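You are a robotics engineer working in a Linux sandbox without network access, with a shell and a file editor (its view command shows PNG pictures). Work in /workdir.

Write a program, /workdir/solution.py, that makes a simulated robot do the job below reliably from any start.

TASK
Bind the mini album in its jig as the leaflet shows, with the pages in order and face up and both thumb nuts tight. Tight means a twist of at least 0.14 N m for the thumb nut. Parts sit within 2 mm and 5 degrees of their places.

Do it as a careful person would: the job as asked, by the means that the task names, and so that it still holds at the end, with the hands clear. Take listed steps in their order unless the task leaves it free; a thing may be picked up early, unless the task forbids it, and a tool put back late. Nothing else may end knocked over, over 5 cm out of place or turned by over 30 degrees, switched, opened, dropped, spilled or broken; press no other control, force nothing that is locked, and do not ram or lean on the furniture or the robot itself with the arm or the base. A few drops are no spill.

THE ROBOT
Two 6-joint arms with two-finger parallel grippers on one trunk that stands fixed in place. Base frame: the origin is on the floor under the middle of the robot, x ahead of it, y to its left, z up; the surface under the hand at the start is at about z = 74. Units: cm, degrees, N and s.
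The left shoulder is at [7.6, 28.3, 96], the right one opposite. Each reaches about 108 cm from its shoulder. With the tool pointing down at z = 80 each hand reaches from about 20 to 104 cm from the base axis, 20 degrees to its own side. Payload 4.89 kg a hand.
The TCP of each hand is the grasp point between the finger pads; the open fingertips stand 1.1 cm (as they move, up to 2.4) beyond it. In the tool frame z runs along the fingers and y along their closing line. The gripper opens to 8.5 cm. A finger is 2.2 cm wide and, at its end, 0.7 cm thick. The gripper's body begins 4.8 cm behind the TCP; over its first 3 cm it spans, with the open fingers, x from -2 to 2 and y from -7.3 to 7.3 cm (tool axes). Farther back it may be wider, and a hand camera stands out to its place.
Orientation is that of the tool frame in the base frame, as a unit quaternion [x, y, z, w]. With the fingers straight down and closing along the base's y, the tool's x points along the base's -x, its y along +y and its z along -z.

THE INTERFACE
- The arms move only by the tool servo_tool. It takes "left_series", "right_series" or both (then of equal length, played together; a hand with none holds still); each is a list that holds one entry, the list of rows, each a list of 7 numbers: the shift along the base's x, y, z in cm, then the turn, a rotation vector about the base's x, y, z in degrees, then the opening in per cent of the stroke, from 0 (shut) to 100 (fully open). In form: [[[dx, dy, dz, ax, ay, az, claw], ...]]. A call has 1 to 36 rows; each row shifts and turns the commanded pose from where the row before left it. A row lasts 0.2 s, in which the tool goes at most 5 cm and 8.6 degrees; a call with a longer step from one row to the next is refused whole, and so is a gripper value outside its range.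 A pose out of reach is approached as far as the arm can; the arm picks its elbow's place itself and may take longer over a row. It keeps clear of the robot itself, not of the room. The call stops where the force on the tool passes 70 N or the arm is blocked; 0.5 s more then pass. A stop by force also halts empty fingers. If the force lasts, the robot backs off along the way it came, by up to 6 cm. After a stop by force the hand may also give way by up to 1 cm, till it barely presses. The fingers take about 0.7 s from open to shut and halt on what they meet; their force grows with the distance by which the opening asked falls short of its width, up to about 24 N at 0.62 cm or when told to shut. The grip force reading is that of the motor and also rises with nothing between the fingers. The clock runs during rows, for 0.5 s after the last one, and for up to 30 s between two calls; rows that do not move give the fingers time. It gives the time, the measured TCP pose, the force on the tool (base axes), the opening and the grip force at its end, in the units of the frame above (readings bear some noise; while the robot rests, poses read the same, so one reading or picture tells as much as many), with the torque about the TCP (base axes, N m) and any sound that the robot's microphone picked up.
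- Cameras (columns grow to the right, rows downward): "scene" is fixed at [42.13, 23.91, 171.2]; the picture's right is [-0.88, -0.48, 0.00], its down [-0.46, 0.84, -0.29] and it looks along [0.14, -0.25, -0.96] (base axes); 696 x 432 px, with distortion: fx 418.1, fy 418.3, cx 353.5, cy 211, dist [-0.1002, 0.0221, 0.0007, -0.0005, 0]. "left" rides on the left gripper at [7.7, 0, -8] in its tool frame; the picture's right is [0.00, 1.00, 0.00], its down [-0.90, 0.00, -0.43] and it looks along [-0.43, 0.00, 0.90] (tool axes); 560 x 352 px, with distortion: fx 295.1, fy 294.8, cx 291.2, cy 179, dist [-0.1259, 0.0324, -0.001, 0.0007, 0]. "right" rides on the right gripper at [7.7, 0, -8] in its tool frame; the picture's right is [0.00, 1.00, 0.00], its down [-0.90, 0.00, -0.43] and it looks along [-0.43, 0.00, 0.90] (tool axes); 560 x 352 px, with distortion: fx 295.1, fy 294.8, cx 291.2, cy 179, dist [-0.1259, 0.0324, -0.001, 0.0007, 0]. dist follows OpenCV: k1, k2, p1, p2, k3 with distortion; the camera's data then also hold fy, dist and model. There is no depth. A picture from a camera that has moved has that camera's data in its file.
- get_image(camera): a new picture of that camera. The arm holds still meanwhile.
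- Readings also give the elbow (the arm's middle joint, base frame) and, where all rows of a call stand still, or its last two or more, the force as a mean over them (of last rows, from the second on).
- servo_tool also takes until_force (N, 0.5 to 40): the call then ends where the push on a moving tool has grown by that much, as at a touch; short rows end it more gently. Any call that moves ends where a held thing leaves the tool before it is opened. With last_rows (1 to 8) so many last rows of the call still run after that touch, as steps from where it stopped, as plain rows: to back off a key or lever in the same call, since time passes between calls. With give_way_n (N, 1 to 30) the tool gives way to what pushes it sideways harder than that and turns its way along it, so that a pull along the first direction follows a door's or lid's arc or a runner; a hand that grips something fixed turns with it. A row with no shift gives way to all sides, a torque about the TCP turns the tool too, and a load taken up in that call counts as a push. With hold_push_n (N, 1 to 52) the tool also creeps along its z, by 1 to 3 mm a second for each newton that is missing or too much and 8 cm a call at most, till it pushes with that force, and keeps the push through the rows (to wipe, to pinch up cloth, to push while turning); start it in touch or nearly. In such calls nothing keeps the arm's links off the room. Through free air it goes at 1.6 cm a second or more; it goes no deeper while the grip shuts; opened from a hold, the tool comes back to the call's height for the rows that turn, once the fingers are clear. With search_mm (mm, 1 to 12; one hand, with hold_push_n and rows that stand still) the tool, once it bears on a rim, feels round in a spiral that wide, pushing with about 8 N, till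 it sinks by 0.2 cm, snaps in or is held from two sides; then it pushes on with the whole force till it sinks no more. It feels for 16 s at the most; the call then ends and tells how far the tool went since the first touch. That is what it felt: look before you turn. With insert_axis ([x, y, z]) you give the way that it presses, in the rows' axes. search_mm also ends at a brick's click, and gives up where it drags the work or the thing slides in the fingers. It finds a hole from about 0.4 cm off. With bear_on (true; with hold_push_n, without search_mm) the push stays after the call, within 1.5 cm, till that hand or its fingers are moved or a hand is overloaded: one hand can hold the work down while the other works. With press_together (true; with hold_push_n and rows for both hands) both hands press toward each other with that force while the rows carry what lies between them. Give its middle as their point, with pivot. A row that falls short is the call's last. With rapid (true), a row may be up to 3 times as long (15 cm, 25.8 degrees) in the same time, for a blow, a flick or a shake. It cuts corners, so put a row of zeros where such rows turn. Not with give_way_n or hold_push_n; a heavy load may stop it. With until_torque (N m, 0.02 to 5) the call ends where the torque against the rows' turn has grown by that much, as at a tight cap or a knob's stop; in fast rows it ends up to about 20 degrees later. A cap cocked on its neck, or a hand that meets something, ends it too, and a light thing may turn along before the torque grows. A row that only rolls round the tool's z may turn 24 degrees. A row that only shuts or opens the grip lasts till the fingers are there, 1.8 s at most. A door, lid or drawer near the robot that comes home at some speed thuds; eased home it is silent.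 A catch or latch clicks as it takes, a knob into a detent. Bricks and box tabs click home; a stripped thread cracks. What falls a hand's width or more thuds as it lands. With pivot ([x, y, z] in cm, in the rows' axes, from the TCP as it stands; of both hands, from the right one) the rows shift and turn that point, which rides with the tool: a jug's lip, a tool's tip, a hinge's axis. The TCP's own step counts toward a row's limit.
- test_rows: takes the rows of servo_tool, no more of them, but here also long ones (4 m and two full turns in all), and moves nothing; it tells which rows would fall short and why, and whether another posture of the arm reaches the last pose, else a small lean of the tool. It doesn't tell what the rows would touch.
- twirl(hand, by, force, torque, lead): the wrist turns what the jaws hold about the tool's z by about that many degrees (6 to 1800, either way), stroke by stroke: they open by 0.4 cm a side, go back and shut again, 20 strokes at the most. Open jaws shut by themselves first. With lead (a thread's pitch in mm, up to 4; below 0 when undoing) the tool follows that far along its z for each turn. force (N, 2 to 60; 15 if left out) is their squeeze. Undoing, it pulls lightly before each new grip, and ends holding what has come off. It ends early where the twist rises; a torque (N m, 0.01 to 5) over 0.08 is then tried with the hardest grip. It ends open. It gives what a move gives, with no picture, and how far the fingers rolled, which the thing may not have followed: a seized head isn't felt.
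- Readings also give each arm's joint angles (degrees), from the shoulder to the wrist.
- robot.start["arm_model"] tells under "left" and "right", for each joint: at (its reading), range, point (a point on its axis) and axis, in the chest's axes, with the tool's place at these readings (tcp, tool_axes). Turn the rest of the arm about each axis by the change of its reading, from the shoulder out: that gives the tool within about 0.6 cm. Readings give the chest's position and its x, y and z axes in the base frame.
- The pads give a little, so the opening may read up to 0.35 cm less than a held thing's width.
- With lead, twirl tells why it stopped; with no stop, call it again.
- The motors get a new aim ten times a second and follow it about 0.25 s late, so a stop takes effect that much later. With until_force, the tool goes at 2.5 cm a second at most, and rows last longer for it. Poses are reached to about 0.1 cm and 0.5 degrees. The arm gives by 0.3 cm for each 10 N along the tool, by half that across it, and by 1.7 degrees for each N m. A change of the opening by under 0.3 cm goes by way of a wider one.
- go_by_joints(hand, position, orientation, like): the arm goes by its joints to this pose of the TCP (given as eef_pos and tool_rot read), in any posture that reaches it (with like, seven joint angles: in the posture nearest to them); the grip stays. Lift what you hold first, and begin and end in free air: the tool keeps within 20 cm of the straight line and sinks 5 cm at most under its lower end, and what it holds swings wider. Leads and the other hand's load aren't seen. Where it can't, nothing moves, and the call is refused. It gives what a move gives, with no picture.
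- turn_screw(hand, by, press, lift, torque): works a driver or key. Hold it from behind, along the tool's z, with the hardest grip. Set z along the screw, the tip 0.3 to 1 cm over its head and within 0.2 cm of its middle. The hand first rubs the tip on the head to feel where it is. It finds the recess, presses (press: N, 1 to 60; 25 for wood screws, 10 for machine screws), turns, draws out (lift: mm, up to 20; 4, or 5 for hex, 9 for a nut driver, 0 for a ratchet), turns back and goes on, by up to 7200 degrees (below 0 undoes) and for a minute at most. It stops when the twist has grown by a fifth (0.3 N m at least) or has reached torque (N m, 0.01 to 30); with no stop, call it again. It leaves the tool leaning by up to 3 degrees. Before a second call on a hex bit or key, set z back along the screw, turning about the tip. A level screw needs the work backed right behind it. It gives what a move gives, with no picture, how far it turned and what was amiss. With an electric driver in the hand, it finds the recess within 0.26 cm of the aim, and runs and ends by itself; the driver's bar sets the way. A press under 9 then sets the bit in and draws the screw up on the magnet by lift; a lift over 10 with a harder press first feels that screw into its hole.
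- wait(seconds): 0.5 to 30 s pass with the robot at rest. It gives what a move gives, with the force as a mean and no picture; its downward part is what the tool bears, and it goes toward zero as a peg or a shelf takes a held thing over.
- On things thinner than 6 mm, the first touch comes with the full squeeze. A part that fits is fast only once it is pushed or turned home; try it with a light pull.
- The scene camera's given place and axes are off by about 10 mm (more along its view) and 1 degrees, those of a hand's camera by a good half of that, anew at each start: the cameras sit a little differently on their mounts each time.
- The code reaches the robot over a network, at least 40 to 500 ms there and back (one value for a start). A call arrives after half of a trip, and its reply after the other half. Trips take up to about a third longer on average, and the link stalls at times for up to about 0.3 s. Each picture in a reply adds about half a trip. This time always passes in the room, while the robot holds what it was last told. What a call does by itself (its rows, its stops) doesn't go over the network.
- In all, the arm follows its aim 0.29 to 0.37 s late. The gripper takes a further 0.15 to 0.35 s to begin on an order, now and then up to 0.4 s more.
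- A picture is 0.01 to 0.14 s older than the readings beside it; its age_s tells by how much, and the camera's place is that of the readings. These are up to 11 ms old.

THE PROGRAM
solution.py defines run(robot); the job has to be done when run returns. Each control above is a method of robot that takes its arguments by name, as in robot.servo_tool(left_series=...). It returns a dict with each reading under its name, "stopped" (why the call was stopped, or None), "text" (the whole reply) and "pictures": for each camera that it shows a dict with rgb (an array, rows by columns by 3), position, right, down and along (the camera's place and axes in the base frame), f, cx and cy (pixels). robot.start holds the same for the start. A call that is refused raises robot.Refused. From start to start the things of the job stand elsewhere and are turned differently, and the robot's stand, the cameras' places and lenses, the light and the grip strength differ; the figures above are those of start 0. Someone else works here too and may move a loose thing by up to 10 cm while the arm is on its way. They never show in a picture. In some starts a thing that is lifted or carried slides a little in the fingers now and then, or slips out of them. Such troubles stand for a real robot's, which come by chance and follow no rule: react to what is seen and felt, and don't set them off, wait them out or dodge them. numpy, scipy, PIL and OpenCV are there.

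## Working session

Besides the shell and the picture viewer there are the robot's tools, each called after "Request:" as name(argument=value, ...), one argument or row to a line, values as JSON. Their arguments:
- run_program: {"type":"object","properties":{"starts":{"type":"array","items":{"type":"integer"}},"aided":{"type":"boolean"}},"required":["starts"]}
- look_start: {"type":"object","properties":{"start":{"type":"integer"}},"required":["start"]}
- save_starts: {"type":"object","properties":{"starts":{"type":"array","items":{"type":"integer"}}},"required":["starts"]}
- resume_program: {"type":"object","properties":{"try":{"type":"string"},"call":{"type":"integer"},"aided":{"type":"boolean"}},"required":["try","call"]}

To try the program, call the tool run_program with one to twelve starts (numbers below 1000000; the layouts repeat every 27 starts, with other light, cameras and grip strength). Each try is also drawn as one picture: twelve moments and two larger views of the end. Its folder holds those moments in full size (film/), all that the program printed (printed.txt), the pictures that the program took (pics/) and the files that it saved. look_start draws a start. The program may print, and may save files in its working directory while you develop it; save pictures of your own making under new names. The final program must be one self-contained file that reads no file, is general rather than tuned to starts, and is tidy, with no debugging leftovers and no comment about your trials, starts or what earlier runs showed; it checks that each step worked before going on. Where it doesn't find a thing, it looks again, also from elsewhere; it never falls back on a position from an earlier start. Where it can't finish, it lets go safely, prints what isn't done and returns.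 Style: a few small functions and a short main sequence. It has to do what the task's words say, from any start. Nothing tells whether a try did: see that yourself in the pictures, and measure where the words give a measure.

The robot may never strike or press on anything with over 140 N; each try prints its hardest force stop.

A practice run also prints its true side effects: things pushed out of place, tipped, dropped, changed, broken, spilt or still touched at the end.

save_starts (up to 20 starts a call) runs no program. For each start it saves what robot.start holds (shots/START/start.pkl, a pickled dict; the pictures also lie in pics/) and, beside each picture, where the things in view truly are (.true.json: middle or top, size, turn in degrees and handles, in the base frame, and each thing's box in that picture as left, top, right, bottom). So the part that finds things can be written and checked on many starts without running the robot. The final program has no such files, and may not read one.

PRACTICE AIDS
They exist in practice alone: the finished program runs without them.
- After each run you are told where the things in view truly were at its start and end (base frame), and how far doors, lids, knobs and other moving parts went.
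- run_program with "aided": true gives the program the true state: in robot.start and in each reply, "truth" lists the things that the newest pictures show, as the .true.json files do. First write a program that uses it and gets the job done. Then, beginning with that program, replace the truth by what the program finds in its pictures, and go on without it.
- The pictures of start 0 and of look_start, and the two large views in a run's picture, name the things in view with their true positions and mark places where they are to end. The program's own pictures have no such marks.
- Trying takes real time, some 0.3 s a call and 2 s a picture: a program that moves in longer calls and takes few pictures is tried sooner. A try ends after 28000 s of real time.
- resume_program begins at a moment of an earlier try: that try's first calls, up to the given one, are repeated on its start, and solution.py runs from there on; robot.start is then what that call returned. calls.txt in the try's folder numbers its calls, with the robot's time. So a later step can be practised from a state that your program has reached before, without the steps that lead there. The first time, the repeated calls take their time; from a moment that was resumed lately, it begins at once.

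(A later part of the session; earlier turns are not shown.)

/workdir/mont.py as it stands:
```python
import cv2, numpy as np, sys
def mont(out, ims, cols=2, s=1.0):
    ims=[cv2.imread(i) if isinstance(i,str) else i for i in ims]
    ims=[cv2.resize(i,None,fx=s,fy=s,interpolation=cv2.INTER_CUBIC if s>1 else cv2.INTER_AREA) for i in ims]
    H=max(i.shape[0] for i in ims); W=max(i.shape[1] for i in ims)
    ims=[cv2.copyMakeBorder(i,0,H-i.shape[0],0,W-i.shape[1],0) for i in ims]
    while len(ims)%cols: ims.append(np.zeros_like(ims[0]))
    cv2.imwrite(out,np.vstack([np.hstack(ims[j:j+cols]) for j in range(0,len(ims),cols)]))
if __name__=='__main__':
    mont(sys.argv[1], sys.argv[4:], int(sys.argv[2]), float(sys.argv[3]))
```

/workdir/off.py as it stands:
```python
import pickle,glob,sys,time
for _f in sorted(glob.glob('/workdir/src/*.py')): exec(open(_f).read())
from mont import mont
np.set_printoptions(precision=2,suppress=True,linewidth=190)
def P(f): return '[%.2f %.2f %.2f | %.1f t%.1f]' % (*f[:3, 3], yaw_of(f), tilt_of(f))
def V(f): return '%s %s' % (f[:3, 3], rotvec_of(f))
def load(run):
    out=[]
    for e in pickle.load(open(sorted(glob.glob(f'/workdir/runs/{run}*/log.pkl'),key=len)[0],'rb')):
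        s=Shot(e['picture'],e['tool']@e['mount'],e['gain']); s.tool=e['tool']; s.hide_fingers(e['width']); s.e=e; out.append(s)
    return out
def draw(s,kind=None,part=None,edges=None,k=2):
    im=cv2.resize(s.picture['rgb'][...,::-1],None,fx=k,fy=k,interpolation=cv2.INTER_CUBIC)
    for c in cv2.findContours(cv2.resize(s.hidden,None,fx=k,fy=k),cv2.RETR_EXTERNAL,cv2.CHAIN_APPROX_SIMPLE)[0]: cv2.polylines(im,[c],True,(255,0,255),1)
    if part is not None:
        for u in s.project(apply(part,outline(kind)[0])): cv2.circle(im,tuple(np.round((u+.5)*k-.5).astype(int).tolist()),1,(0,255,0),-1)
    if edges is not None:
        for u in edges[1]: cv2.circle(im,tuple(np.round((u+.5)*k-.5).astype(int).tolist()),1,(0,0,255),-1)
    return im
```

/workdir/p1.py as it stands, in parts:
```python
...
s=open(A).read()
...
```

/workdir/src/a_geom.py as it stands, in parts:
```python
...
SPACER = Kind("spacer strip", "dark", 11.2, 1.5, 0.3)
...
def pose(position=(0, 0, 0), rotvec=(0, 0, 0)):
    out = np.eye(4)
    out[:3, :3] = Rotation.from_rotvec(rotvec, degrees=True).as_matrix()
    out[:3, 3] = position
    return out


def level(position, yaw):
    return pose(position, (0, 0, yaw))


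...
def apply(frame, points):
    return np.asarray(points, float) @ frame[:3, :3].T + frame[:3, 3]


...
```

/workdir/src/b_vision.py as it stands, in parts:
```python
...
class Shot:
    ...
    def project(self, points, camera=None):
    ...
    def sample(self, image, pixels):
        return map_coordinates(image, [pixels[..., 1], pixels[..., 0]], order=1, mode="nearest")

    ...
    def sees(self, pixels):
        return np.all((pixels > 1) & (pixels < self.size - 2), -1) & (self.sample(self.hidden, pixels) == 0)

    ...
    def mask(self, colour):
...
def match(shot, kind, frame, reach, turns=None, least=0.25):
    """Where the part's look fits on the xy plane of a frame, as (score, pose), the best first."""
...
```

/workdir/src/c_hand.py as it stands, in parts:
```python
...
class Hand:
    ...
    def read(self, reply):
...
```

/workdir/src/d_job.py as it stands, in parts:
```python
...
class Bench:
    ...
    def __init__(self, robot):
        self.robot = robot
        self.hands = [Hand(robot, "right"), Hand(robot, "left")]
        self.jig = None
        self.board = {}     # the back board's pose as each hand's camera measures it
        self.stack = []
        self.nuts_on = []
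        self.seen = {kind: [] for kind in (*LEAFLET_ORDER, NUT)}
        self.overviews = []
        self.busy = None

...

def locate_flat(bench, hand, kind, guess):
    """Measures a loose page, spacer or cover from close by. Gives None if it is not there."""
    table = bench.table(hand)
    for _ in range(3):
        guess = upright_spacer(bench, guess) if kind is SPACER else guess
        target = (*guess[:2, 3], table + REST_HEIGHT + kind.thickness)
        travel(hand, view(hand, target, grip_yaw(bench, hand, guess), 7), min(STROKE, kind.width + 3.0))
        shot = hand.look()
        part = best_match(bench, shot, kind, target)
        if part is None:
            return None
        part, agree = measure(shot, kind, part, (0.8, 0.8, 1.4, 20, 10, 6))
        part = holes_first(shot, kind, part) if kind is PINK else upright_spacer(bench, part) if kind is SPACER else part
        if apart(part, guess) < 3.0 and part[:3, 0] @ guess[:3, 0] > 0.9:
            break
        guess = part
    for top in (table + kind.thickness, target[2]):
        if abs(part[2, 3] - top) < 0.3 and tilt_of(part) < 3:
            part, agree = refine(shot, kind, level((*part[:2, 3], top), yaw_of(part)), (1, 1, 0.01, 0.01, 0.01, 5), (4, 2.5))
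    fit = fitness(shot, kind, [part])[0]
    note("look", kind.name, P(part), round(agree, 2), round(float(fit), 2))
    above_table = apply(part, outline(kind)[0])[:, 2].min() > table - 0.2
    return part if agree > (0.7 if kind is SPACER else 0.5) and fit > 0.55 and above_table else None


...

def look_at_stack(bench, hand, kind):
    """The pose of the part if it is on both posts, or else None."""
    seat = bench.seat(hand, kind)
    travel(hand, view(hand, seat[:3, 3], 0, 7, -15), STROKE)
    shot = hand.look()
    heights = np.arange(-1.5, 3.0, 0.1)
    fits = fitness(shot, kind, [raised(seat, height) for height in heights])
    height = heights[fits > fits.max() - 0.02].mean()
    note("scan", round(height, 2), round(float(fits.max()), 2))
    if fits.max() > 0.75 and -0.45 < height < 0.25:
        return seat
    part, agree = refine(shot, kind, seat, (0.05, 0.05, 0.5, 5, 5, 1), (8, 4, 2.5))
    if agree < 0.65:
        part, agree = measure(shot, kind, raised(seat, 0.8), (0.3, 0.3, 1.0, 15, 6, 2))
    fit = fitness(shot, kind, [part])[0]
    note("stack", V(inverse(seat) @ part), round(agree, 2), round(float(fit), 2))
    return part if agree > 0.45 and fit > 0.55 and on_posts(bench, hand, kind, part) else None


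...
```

```bash
cd /workdir; cat > t8.py <<'E'
from off import *
# usage: t8.py out run:idx,idx ...   or run:list
ims=[]
for a in sys.argv[2:]:
    r,ix=a.split(':'); L=load(r)
    if ix.startswith('l'):
        lo,hi=(map(int,ix[1:].split('-')) if len(ix)>1 else (20,999))
        print(r,' '.join('%d%s%s'%(i,{'locate_flat':'L','look_at_stack':'S','overview':'o','in_hand':'H'}.get(s.e['who'],'?'),''.join('!' for n in s.e.get('notes',[]) if n.startswith('x DROP'))+''.join('g' for n in s.e.get('notes',[]) if n.startswith('lean'))+''.join('s' for n in s.e.get('notes',[]) if n.startswith('x ways'))) for i,s in enumerate(L) if lo<=i<hi and s.e['who']!='overview'))
        continue
    for i in map(int,ix.split(',')):
        im=L[i].picture['rgb'][...,::-1].copy(); cv2.putText(im,'%s #%d'%(r[-7:],i),(3,14),0,0.5,(0,255,255),1)
        for k,n in enumerate([n for n in L[i].e.get('notes',[]) if n.startswith(('look','lean','TROU','stack'))][:3]): cv2.putText(im,n[:75],(3,30+14*k),0,0.4,(255,255,255),1)
        ims.append(im)
if ims: mont('my/%s.png'%sys.argv[1],ims,3,1.0)
E
python3 t8.py x 032_start3:l 032_start22:l 032_start20:l20-70 032_start5:l 032_start18:l 032_start15:l 032_start9:l
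```

```text
032_start3 20Lg 21H 22S 23L!g 24S 26L!g 27S 29Lg 30S 32L!g 33S 35Lg 36S 38Lg 39S 41Ls 42Lg 43S 45Lg 46S 48Lg 49S 51Lg 52S 54Lg 55S 57Lg 58S 60Lg 61S 63Ls 64L 66Lg 67S 69L!g 70S 72L!g 73S 75L 79L 81L 83L 85L 87L 95L 96L 98L 101L 103L 105L 107L 109L 116L 117Lg 118S 120L 122L 133L 135L 137L 139L 150L 152L 154L 156L 160L 168L 170L 172L 175L 185L 187L
032_start22 20Lg 21H 22S 23L!g 24S 26L!g 27S 29L!g 30S 31S 33Lg 34S 36Lg 37S 39L 41L 43L 45L 47L 49L 51L 56L 58L 60L 63L 65L 67L 69L 71L 73L 78L 80L 82L 85L 87L 89L 91L 94L 99L 101L 103L 106L 108L 110L 112L 114L 116L 121L 123L 125L
032_start20 20Lg 21H 22S 23L!g 24S 26L!g 27S 29Lg 30S 32Lg 33S 35L 37L 39L 40L 42L 43L 45L 47L 48L 49L 51L 52L 53L 55L 60L 62L 64L 66L 68L
032_start5 20Lg 21H 22S 23L!g 24S 26L!g 27S 29L!g 30S 32Lg 33S 35L!g 36S 38Lg 39S 41Ls 42Ls 43L 45Ls 46Lg 47S 62Lg 63S 65L 66L 68L 70L 71L 73Ls 74L 76L 78L 80L 82L 84L 86L 88L 92L 93L 94L 96L 98L 99L 100L 102L 104L 106L 108L 110L 112L 114L 117L 122L 124L 126L 127L 128L 130L 132L!g 133S 136L 138L 152L 165L 179L 181L
032_start18 20Lg 21H 22S 23L!g 24S 26Lg 27S 29Ls 30Ls 31L!g 32S 34Ls 35Lg 36S 38Ls 39Lg 40S 42Ls 43Ls 44Lg 45S 47Lg 48S 50Lg 51S 53Ls 54Lg 55S 57Lg 58S 60Ls 61Lg 62S
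032_start15 20Lg 21H 22S 23L!g 24S 26L 28L 30L 40L 42L 44L 46L 48L 58L 61L!g 62S 64Lg 65S 67Lg 68S 70L 72L!g 73S 75L!g 76S 78L!g 79S 81Lg 82S 84Ls 85Ls 86Ls 87Lg 88S 90Lg 91S 93Ls 94Lg 95S 97Lg 98S 100Lg 101S 103Lg 104S 106Ls 107Lg 108S 110L 112L 114L 116L 118L 120L 122L 124L 129L 133L 135L 137L 139L 141L 143L 145L 147L 150L 153L 157L 159L 161L 163L 165L 167L 169L 171L 176L 179L 181L 183L 185L 187L 189L 191L 194L 199L
032_start9 20? 21? 22? 23? 24? 25? 28Lg 29H 30S 31L!g 32S 34L!g 35S 37L!g 38S 53L 67L 82L
```

```bash
cd /workdir; python3 t8.py a3 032_start3:35,42,45,54,75 032_start22:33,36,39 032_start20:32,35 032_start5:133,136
```

```text
(no output)
```

View /workdir/my/a3.png

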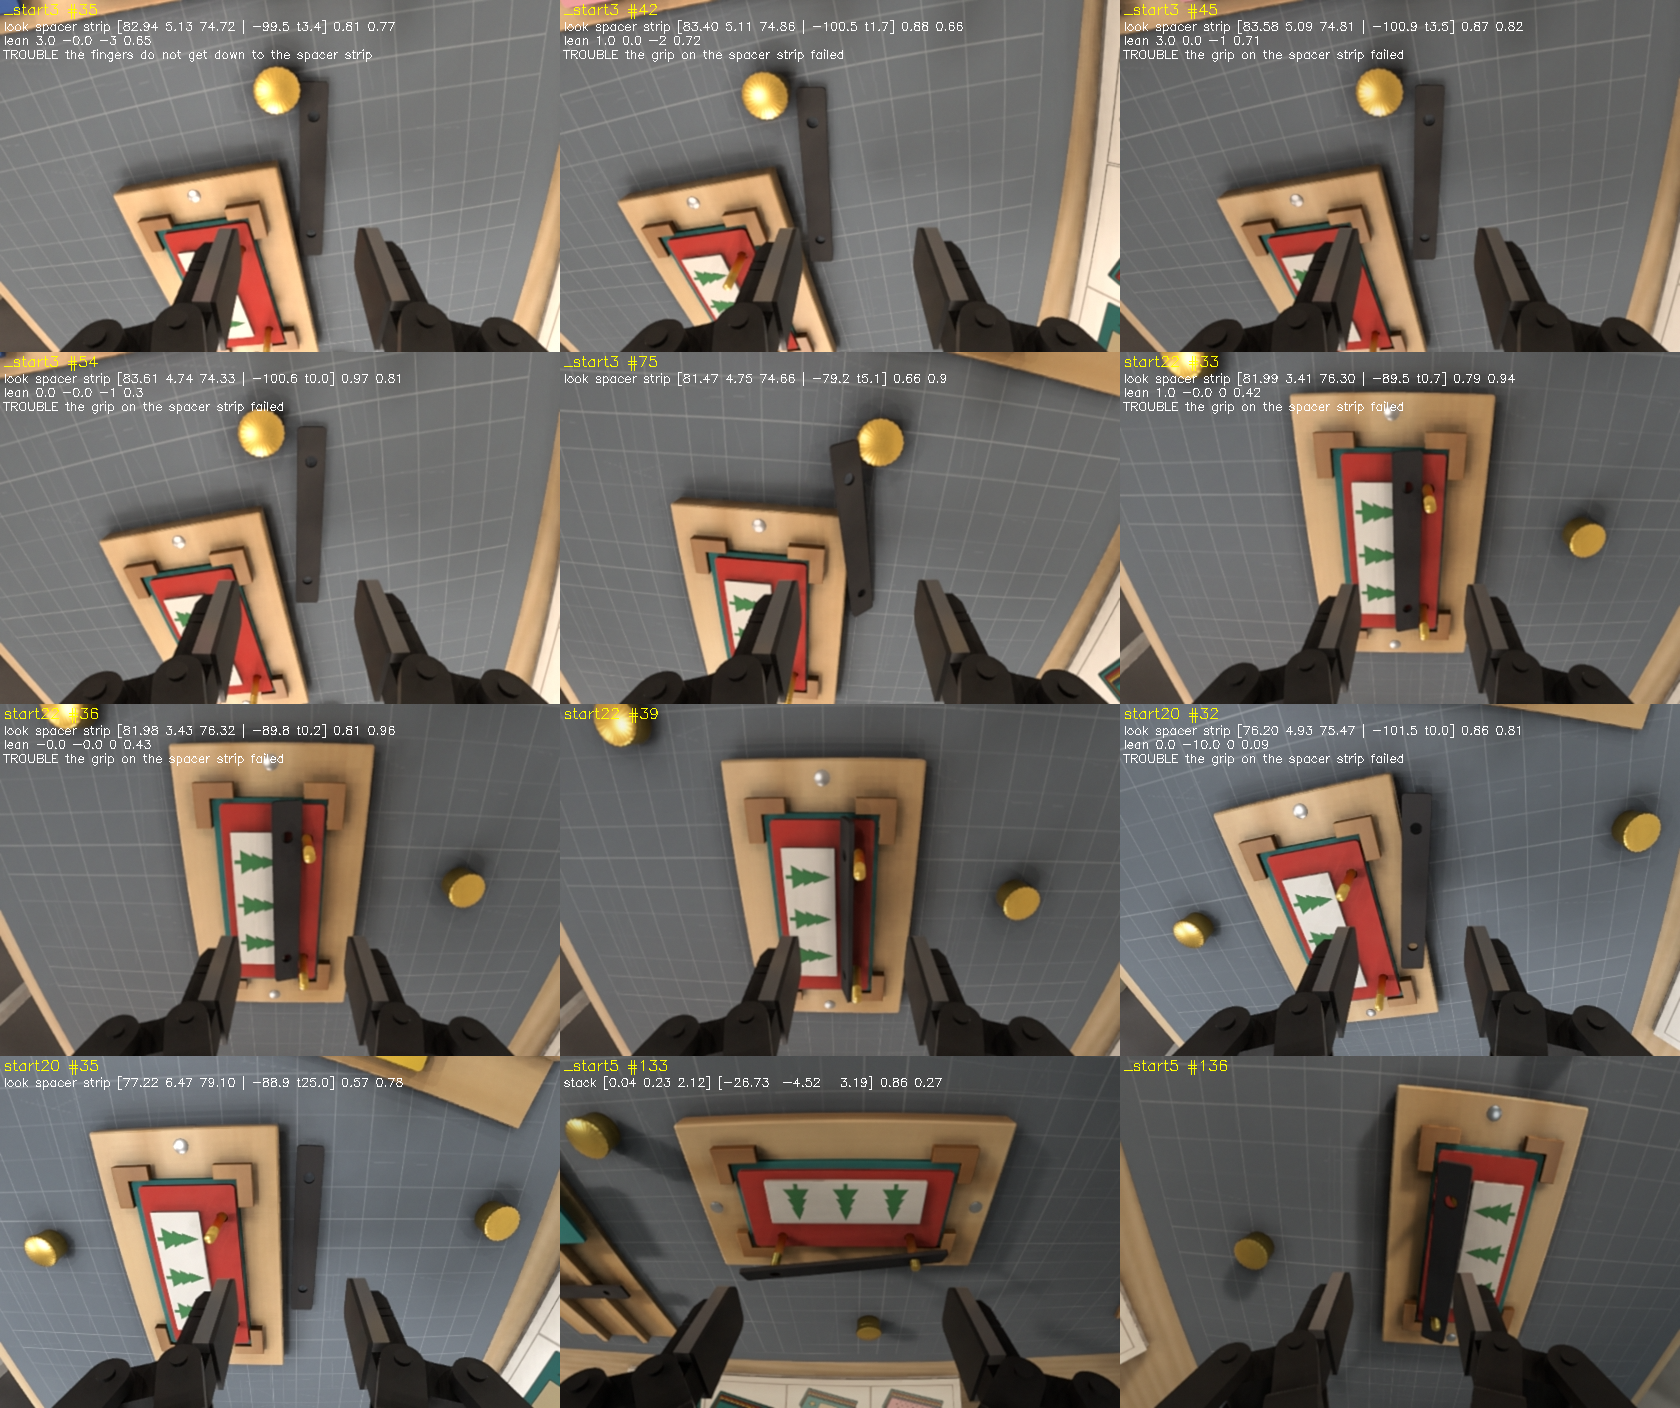

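```bash
cd /workdir; cat > t9.py <<'E'
from off import *
ims=[]
for a in sys.argv[2:]:
    r,ix=a.split(':'); L=load(r)
    for i in map(int,ix.split(',')):
        s=L[i]; im=np.clip(s.rgb[...,::-1]*1.5,0,255).astype(np.uint8).copy()
        m=(s.mask('dark')>0.5)&(s.hidden==0)
        im[m]=(0.5*im[m]+(0,110,0)).astype(np.uint8)
        cv2.putText(im,'%s #%d'%(r[-7:],i),(130,14),0,0.5,(0,255,255),1)
        ims.append(im[:,110:450])
mont('my/%s.png'%sys.argv[1],ims,5,1.0)
E
python3 t9.py a4 032_start3:35,45,75 032_start22:33,39 032_start20:32,35,47 032_start5:136,66 032_start15:86,90,110 032_start18:38,50
```

```text
(no output)
```

View /workdir/my/a4.png

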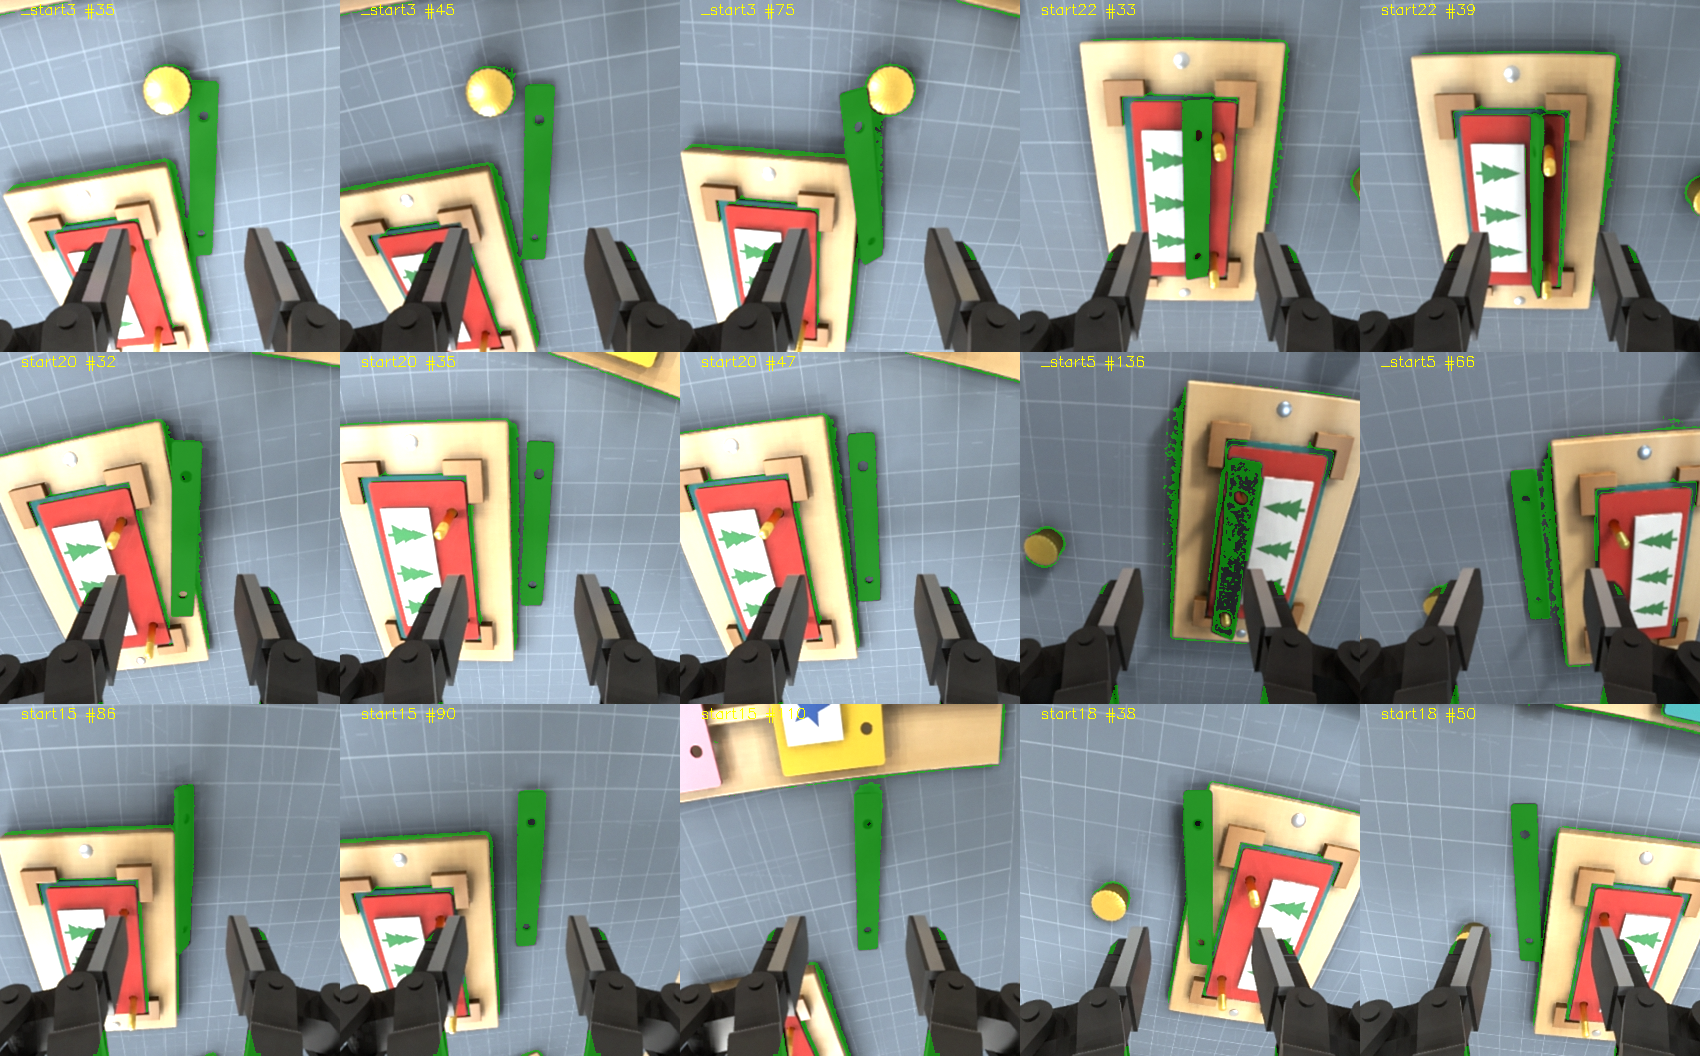

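```bash
cd /workdir; cp -r src src_old5; cat > t10.py <<'E'
from off import *
def shadow(shots, parts, margin=0.0):
    half = np.array([SPACER.length, SPACER.width, SPACER.thickness]) / 2 + margin
    random = np.random.default_rng(0)
    areas = half.prod() / half
    normals = np.eye(3)[random.choice(3, 700, p=areas / areas.sum())] * random.choice((-1, 1), (700, 1))
    points = np.where(normals, normals, random.uniform(-1, 1, (700, 3))) * half
    turns = np.array(parts)[:, :3, :3].transpose(0, 2, 1)
    points, normals = points @ turns + np.array(parts)[:, None, :3, 3], normals @ turns
    dark = light = 0
    for shot in shots:
        rays, pixels = shot.camera[:3, 3] - points, shot.project(points)
        weights = areas.sum() * abs(np.sum(normals * rays, -1)) / np.linalg.norm(rays, axis=-1) ** 3 * shot.sees(pixels)
        share = shot.sample(shot.mask("dark"), pixels)
        dark, light = dark + np.mean(weights * share, 1), light + np.mean(weights * (1 - share), 1)
    return np.array([dark, light])
def cem(score, part, slack, seed, n=16):
    random = np.random.default_rng(seed)
    mean, spread = np.zeros(6), np.diag(np.square(slack))
    for _ in range(n):
        trials = random.multivariate_normal(mean, spread, 250)
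        changes = np.tile(np.eye(4), (len(trials), 1, 1))
        changes[:, :3, :3], changes[:, :3, 3] = Rotation.from_rotvec(trials[:, 3:], True).as_matrix(), trials[:, :3]
        best = trials[np.argsort(score(part @ changes))[-25:]]
        mean, spread = best.mean(0), 0.4 * spread + 0.6 * np.cov(best.T)
    return part @ pose(mean[:3], mean[3:])
def fit(shots, guess):
    score = lambda parts: np.subtract(*shadow(shots, parts))
    fits = [cem(score, guess @ pose(rotvec=(roll, 0, 0)), (1, 1, 1, 25, 7, 7), 0) for roll in (-60, 0, 60)]
    sc = score(fits); best = fits[np.argmax(sc)]
    inner, outer = shadow(shots, [best])[:, 0], shadow(shots, [best], 0.4)[:, 0]
    return best, inner[0] / inner.sum(), (outer - inner)[0] / (outer - inner).sum(), sc
def show(shots, b):
    out=[]
    for s in shots:
        im=np.clip(s.rgb[...,::-1]*1.5,0,255).astype(np.uint8).copy()
        c=s.project(apply(b,list(product((-5.6,5.6),(-.75,.75),(-.15,.15)))))
        cv2.polylines(im,[cv2.convexHull((16*c).astype(np.int32))],True,(0,255,0),1,cv2.LINE_AA,4)
        u,v=np.clip(c.mean(0),(110,110),(450,242)).astype(int)
        out.append(im[v-110:v+110,u-110:u+110])
    return out
if __name__=='__main__':
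    ims=[]
    for r,ix,g in (('3',(43,44,45),(83.5,5,-100)),('3',(73,74,75),(81.4,4.8,-80)),('22',(30,31,33),(82,3.4,-90)),('22',(37,38,39),(82,3.4,-90)),('20',(30,31,32),(76.2,4.9,-100)),('20',(33,34,35),(77.5,5.5,-90)),
                   ('5',(133,134,136),(83,-2,-90)),('15',(108,109,110),(96,12,-95)),('18',(48,49,50),(92.5,-6,-85)),('9',(38,39,40),(76,14,-80)),('22',(37,38,39),(86.5,3,-90)),('3',(43,44,45),(76,6.8,0))):
        L=load('032_start'+r); shots=[L[i] for i in ix]; t=time.time()
        b,i,o,sc=fit(shots,level((g[0],g[1],75.3),g[2]))
        print(r,ix,P(b),'roll %.0f pitch %.0f'%(np.degrees(np.arctan(b[2,1]/b[2,2])),np.degrees(np.arcsin(b[2,0]))),'in %.2f out %.2f'%(i,o),(1000*sc).round(1),'%.1fs'%(time.time()-t))
        ims+=show(shots,b)
    mont('my/a5.png',ims,6,1.2)
E
python3 t10.py
```

```text
3 (43, 44, 45) [83.54 4.74 74.19 | -101.1 t10.6] roll -11 pitch 1 in 0.92 out 0.06 [18. 18. 18.] 4.6s
3 (73, 74, 75) [81.50 5.01 75.13 | -79.8 t34.5] roll -34 pitch -7 in 0.92 out 0.14 [15.6 15.6 15.6] 3.8s
22 (30, 31, 33) [82.00 3.17 76.00 | -89.6 t32.7] roll -33 pitch -1 in 0.72 out 0.09 [12.  11.9 12.1] 3.8s
22 (37, 38, 39) [82.35 3.55 76.47 | -90.0 t73.0] roll 73 pitch 0 in 0.93 out 0.06 [21.9 21.7 21.8] 3.8s
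20 (30, 31, 32) [76.27 4.86 75.27 | -101.0 t10.5] roll -10 pitch -1 in 0.95 out 0.12 [21.5 21.5 21.5] 3.8s
20 (33, 34, 35) [77.66 4.81 74.34 | -92.3 t21.0] roll -21 pitch 1 in 0.90 out 0.14 [15.5 15.5 15.5] 3.8s
5 (133, 134, 136) [83.05 -1.91 78.01 | -88.0 t54.0] roll -54 pitch 6 in 0.63 out 0.21 [5.1 0.2 0.4] 3.8s
15 (108, 109, 110) [96.17 12.50 74.15 | -99.5 t7.9] roll -8 pitch -0 in 0.96 out 0.05 [14.5 14.5 14.5] 3.8s
18 (48, 49, 50) [92.59 -5.99 74.45 | -83.2 t26.1] roll -26 pitch -4 in 0.89 out 0.06 [13.1 13.1 13.1] 3.7s
9 (38, 39, 40) [76.07 13.96 75.00 | -84.3 t56.0] roll -56 pitch 4 in 0.67 out 0.04 [1.7 1.6 1.7] 3.8s
22 (37, 38, 39) [82.35 3.54 76.47 | -90.0 t73.2] roll 73 pitch 0 in 0.93 out 0.06 [21.9 21.7 21.7] 3.7s
3 (43, 44, 45) [60.63 2.74 59.66 | 16.9 t85.7] roll 86 pitch 2 in 0.00 out 0.00 [-1.7 -0.6 -1.9] 4.0s
```

View /workdir/my/a5.png

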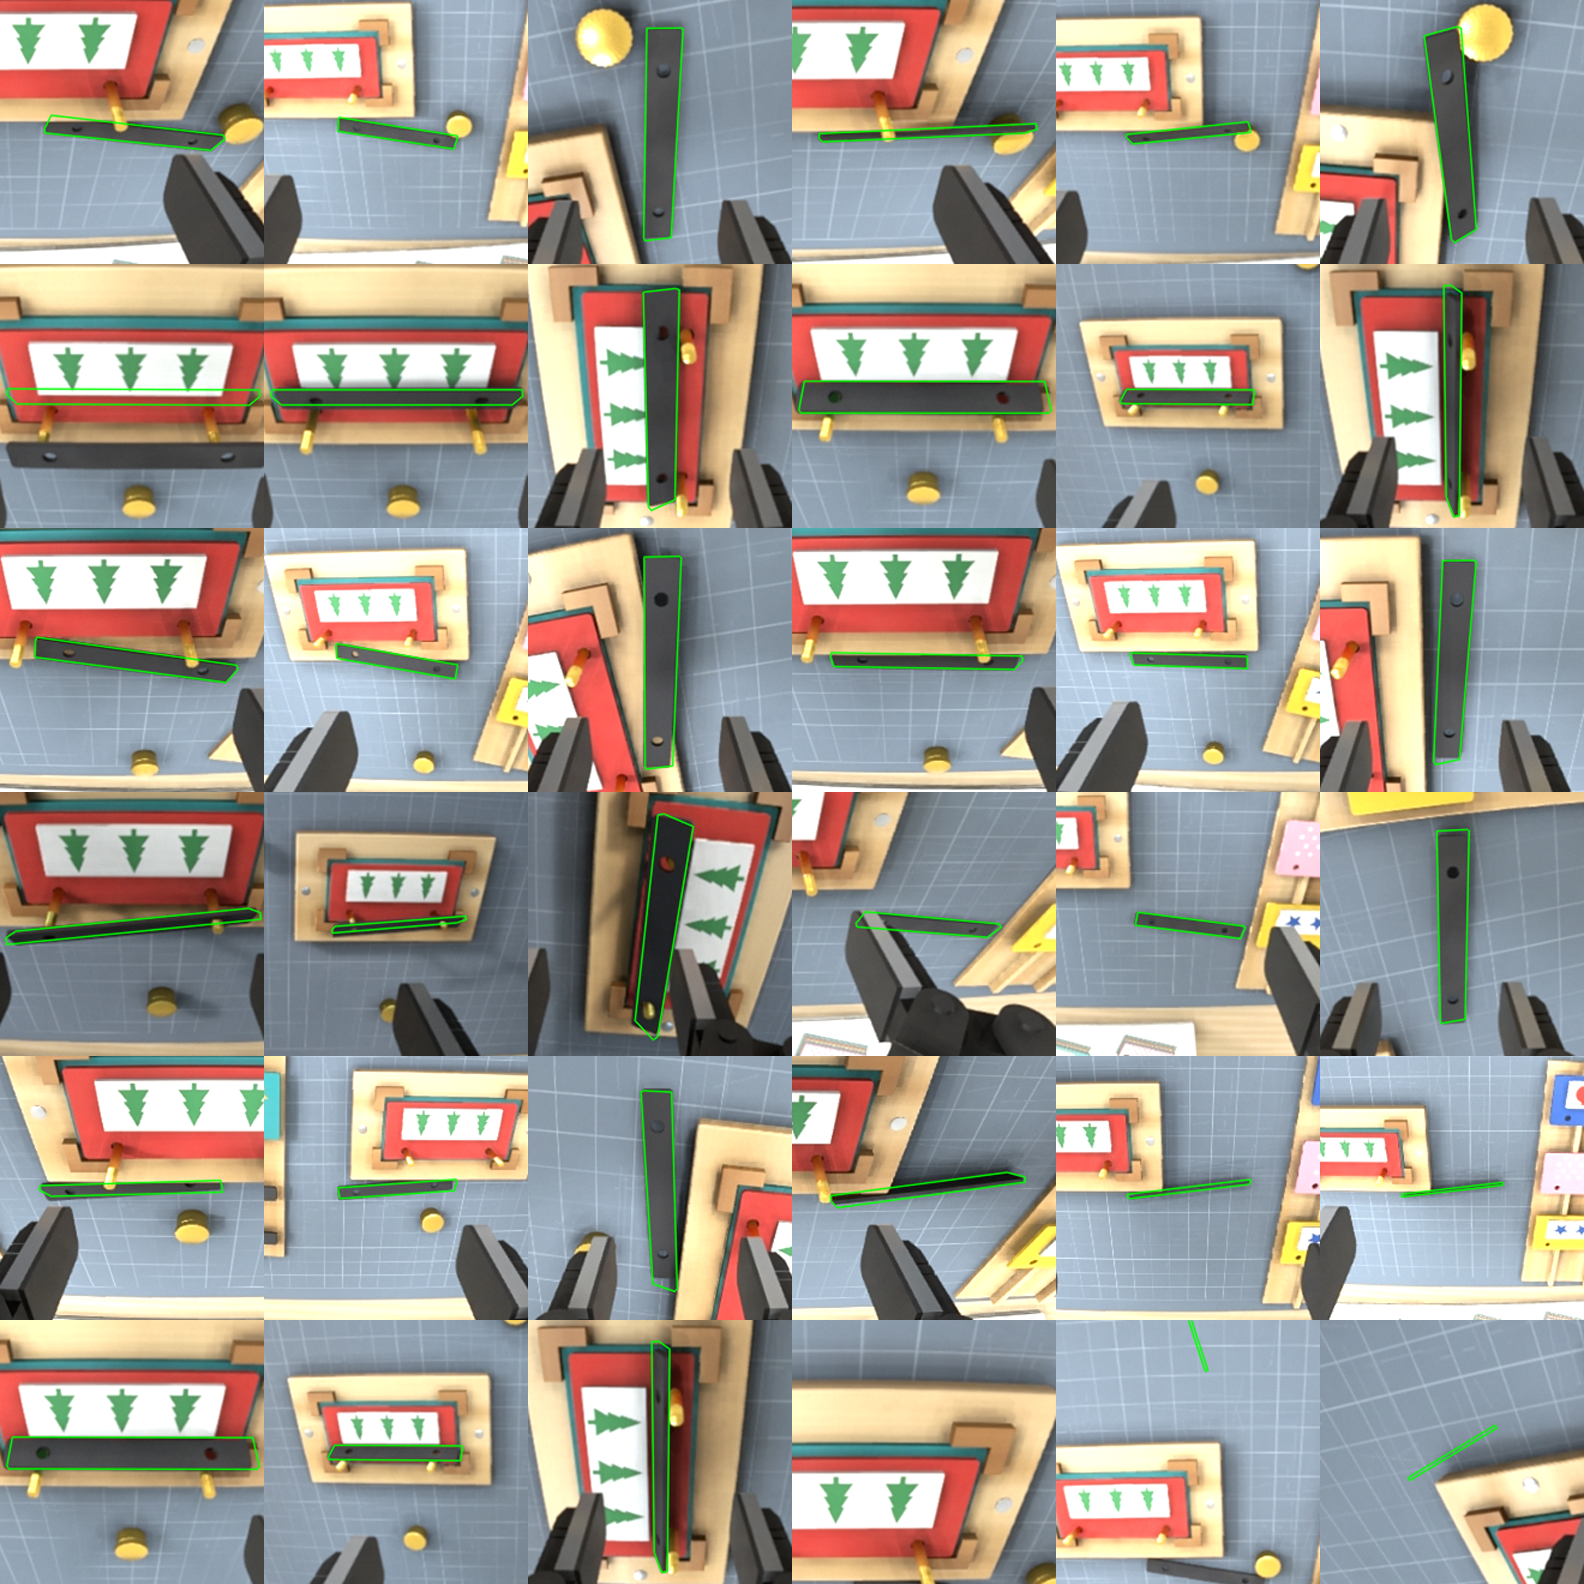

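```bash
cd /workdir; grep -h -A3 SHORT runs/032_start9/notes.txt | cut -c1-330 | head -12; grep -B6 SHORT runs/032_start9/notes.txt | cut -c1-130| tail -8; grep -c SHORT runs/03*/notes.txt | grep -v ':0'; tail -3 runs/032_start9/calls.txt | cut -c1-600
```

```text
SHORT  [0.0, 1.0, -0.003, 0.002]
right_force: [-0.6, -1.1, 0.1]
right_wrist_torque: [-0.01, 0.01, 0.01]
right_width: 8.52
--
SHORT 03, 0.003]
right_force: [0.6, 0.7, -0.7]
right_wrist_torque: [-0.02, -0.03, -0.03]
right_width: 8.52
--
look edgewise [65.60 6.73 75.38 | -90.0 t0.0] 1 1
x ways [0.52 0.35 2.21 0.  ]
x down -0.3 [65.61  6.84 77.38] F [-2.3 -1.  -0.3] w 0.0 stopped in row 11 (left hand): the force on the tool changed by as much a
pushing [65.59  6.76 77.03] F [-4.06 -0.31  2.4 ] w 0.0 
x caught [65.39  6.8  77.01] F [ 0.3 -0.9  0. ] w 0.0 stopped in row 4 (left hand): the force on the tool changed by as much as wa
x swept [60.52  6.72 77.47] F [0.8 0.5 0. ] w 0.0 
SHORT 03, 0.003]
runs/030_start15/notes.txt:1
runs/031_start23/notes.txt:1
runs/032_start15/notes.txt:6
runs/032_start18/notes.txt:1
runs/032_start20/notes.txt:6
runs/032_start22/notes.txt:2
runs/032_start3/notes.txt:1
runs/032_start5/notes.txt:5
runs/032_start9/notes.txt:2
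273 520.3 s servo_tool
274 520.6 s get_image
275 523.2 s servo_tool
```

```bash
cd /workdir; cat > t7.py <<'E'
import glob,re
for f in sorted(glob.glob('runs/03*/notes.txt')):
    L=open(f).read().split('\n')
    for i,l in enumerate(L):
        if l.startswith('SHORT'):
            j=i+1
            while re.match(r'(left|right)_|chest|t:',L[j]): j+=1
            ja=[x for x in L[i:j] if 'joint' in x]
            print(f[5:-10],'|',L[i-1][:50],'|',ja[-1][18:] if ja else '','|',L[j][:60])
E
python3 t7.py | head -40; python3 - <<'E'
import pickle
s=pickle.load(open('/workdir/shots/0/start.pkl','rb'))
m=s['arm_model']['right']
print(m if len(str(m))<1500 else str(m)[:1500])
E
```

```text
030_start15 | x down -1.5 [87.16  0.02 80.89] F [-0.2 -0.1  1.1] | : [19.9, 64.4, 0.0, 43.9, 109.5, 89.8, -72.1] | right joints allow a turn about the tool's z of: [240.0, -10
031_start23 | pushing [81.   1.9 77.8] F [0.6  0.17 4.5 ] w 0.0  | : [-9.4, -0.8, 0.0, 117.0, 116.2, 89.9, -9.6] | left joints allow a turn about the tool's z of: [100.0, -240
032_start15 | pushing [86.01  5.35 77.69] F [-0.31  0.02  2.47]  | : [-9.3, -1.2, 0.0, 117.2, 116.1, 89.8, -9.7] | left joints allow a turn about the tool's z of: [0.0, -340.0
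032_start15 | x caught [91.06  0.72 77.91] F [-0.3 -0.2  2.1] w  | : [-9.4, -0.9, 0.0, 117.2, 116.4, 89.7, -9.8] | left joints allow a turn about the tool's z of: [100.0, -240
032_start15 | pushing [86.08  5.49 77.71] F [-0.25  0.23  2.42]  | : [-9.5, -1.1, 0.0, 117.4, 116.5, 89.7, -9.9] | left joints allow a turn about the tool's z of: [0.0, -340.0
032_start15 | pushing [85.86  5.36 77.69] F [-0.44  0.07  2.46]  | : [-9.8, -1.1, 0.0, 117.3, 116.4, 89.8, -10.1] | left joints allow a turn about the tool's z of: [0.0, -340.0
032_start15 | pushing [82.   -4.96 77.58] F [ 0.2  -0.04  2.44]  | : [17.9, 55.5, 0.0, 64.4, 119.8, 90.0, -72.6] | right joints allow a turn about the tool's z of: [240.0, -10
032_start15 | pushing [85.81  5.47 77.7 ] F [-0.54  0.    2.39]  | : [-9.8, -1.5, 0.0, 117.5, 116.1, 89.7, -9.5] | left joints allow a turn about the tool's z of: [0.0, -340.0
032_start18 | x caught [90.66 -4.65 78.15] F [ 0.  -0.9  1.7] w  |  | right hand out of reach, approached as far as the arm can: r
032_start20 | pushing [70.98 10.5  77.71] F [-0.27  0.22  2.53]  | : [-9.2, -1.3, 0.0, 117.3, 116.2, 90.0, -9.2] | left joints allow a turn about the tool's z of: [180.0, -160
032_start20 | pushing [70.91 10.43 77.71] F [-0.3   0.15  2.38]  | : [-9.2, -1.2, 0.0, 117.2, 116.1, 90.0, -9.2] | left joints allow a turn about the tool's z of: [180.0, -160
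032_start20 | pushing [70.84 10.43 77.7 ] F [-0.43  0.22  2.44]  | : [-9.3, -1.1, 0.0, 117.5, 116.5, 90.1, -9.4] | left joints allow a turn about the tool's z of: [180.0, -160
032_start20 | pushing [70.94 10.7  77.69] F [-0.55  0.42  2.62]  | : [-9.2, -1.1, 0.0, 117.4, 116.5, 90.1, -9.3] | left joints allow a turn about the tool's z of: [180.0, -160
032_start20 | pushing [70.83 10.37 77.69] F [-0.5   0.09  2.5 ]  | : [-9.2, -1.2, 0.0, 117.4, 116.3, 90.1, -9.3] | left joints allow a turn about the tool's z of: [180.0, -160
032_start20 | pushing [70.83 10.51 77.68] F [-0.43  0.36  2.52]  | : [-9.2, -1.2, 0.0, 117.3, 116.3, 90.1, -9.3] | left joints allow a turn about the tool's z of: [180.0, -160
032_start22 | pushing [80.99 10.33 77.71] F [-0.31  0.55  2.45]  | : [-9.5, -1.3, 0.0, 117.1, 115.8, 89.8, -9.5] | left joints allow a turn about the tool's z of: [0.0, -340.0
032_start22 | pushing [80.95 10.18 77.69] F [-0.6   0.21  2.46]  | : [-9.3, -1.3, 0.0, 117.0, 115.8, 89.8, -9.3] | left joints allow a turn about the tool's z of: [0.0, -340.0
032_start3 | pushing [76.13  5.2  77.72] F [-0.09  0.13  2.46]  | : [-8.9, -1.2, 0.0, 118.0, 117.0, 90.0, -8.9] | left joints allow a turn about the tool's z of: [10.0, -340.
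032_start5 | x swept [89.88 -3.35 78.45] F [ 0.3 -0.6  0.4] w 0 |  | right hand out of reach, approached as far as the arm can: r
032_start5 | x swept [90.21 -3.55 78.2 ] F [-0.2  0.3  0.1] w 0 |  | right hand out of reach, approached as far as the arm can: r
032_start5 | pushing [81.29  4.93 77.7 ] F [-0.45  0.22  2.54]  | : [-9.4, -0.9, 0.0, 117.6, 117.2, 90.1, -9.7] | left joints allow a turn about the tool's z of: [0.0, -340.0
032_start5 | pushing [80.92  4.88 77.68] F [-0.5  -0.03  2.43]  | : [-9.0, -0.8, 0.0, 116.8, 115.8, 90.6, -9.0] | left joints allow a turn about the tool's z of: [0.0, -340.0
032_start5 | pushing [81.29  4.99 77.72] F [-0.45  0.72  2.16]  | : [-9.1, -1.1, 0.0, 116.9, 115.7, 90.5, -9.3] | left joints allow a turn about the tool's z of: [0.0, -340.0
032_start9 | pushing [67.04  0.23 77.59] F [0.03 0.52 2.54] w 0 | : [-9.0, -0.8, 0.0, 117.5, 116.9, 90.3, -9.0] | left joints allow a turn about the tool's z of: [110.0, -240
032_start9 | x swept [60.52  6.72 77.47] F [0.8 0.5 0. ] w 0.0  | : [-8.6, -0.8, 0.0, 118.9, 118.4, 90.2, -8.6] | right joints allow a turn about the tool's z of: [180.0, -16
{'at': [17.17, 8.78, 0.0, 92.57, 101.39, 89.97, 17.2], 'range': [[-170.0, 170.0], [-95.0, 112.0], [0.0, 0.0], [2.0, 164.0], [-66.0, 273.0], [-170.0, 170.0], [-175.0, 175.0]], 'point': [[6.0, -42.0, 0.0], [1.93, -28.82, 0.0], [1.93, -28.82, 0.0], [11.99, -39.42, 42.0], [48.71, -28.07, 34.29], [44.96, -15.94, 34.29], [54.52, -12.98, 24.3]], 'axis': [[0.0, 0.0, 1.0], [-0.2952, 0.9554, 0.0], [0.0, 0.0, 0.0], [-0.2952, 0.9554, 0.0], [0.2952, -0.9554, 0.0], [-0.9554, -0.2952, -0.0008], [0.0006, 0.0008, -1.0]], 'slides': [False, False, False, False, False, False, False], 'tcp': [54.53, -12.96, 10.09], 'tool_axes': [[-1.0, 0.0005, -0.0006], [0.0005, 1.0, 0.0008], [0.0006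, 0.0008, -1.0]]}
```

```bash
cd /workdir; tail -14 runs/032_start9/notes.txt | cut -c1-200; cat > t7.py <<'E'
from off import *
L=load('032_start9')
for s in L[-3:]: print(s.e['who'],s.e['side'],P(s.tool))
E
python3 t7.py
```

```text
x down -0.3 [65.61  6.84 77.38] F [-2.3 -1.  -0.3] w 0.0 stopped in row 11 (left hand): the force on the tool changed by as much as was asked; the 
pushing [65.59  6.76 77.03] F [-4.06 -0.31  2.4 ] w 0.0 
x caught [65.39  6.8  77.01] F [ 0.3 -0.9  0. ] w 0.0 stopped in row 4 (left hand): the force on the tool changed by as much as was asked; the c
x swept [60.52  6.72 77.47] F [0.8 0.5 0. ] w 0.0 
SHORT 03, 0.003]
right_force: [0.6, 0.7, -0.7]
right_wrist_torque: [-0.02, -0.03, -0.03]
right_width: 8.52
right_grasp_force: 0.1
right_joint angles: [-8.6, -0.8, 0.0, 118.9, 118.4, 90.2, -8.6]
right_elbow: [5.66, -40.96, 138.7]
right joints allow a turn about the tool's z of: [180.0, -160.0]
chest position: [0.01, 0.02, 96.0]
chest axes: [[1.0, -0.0001, 0.0], [0.0001, 1.0, -0.0001], [0.0, 0.0001, 1.0]]
locate_flat left [63.07 6.78 82.55 | 90.3 t0.1]
overview left [61.15 17.11 99.57 | -179.8 t0.2]
overview right [61.06 -11.02 98.82 | -180.0 t0.4]
```

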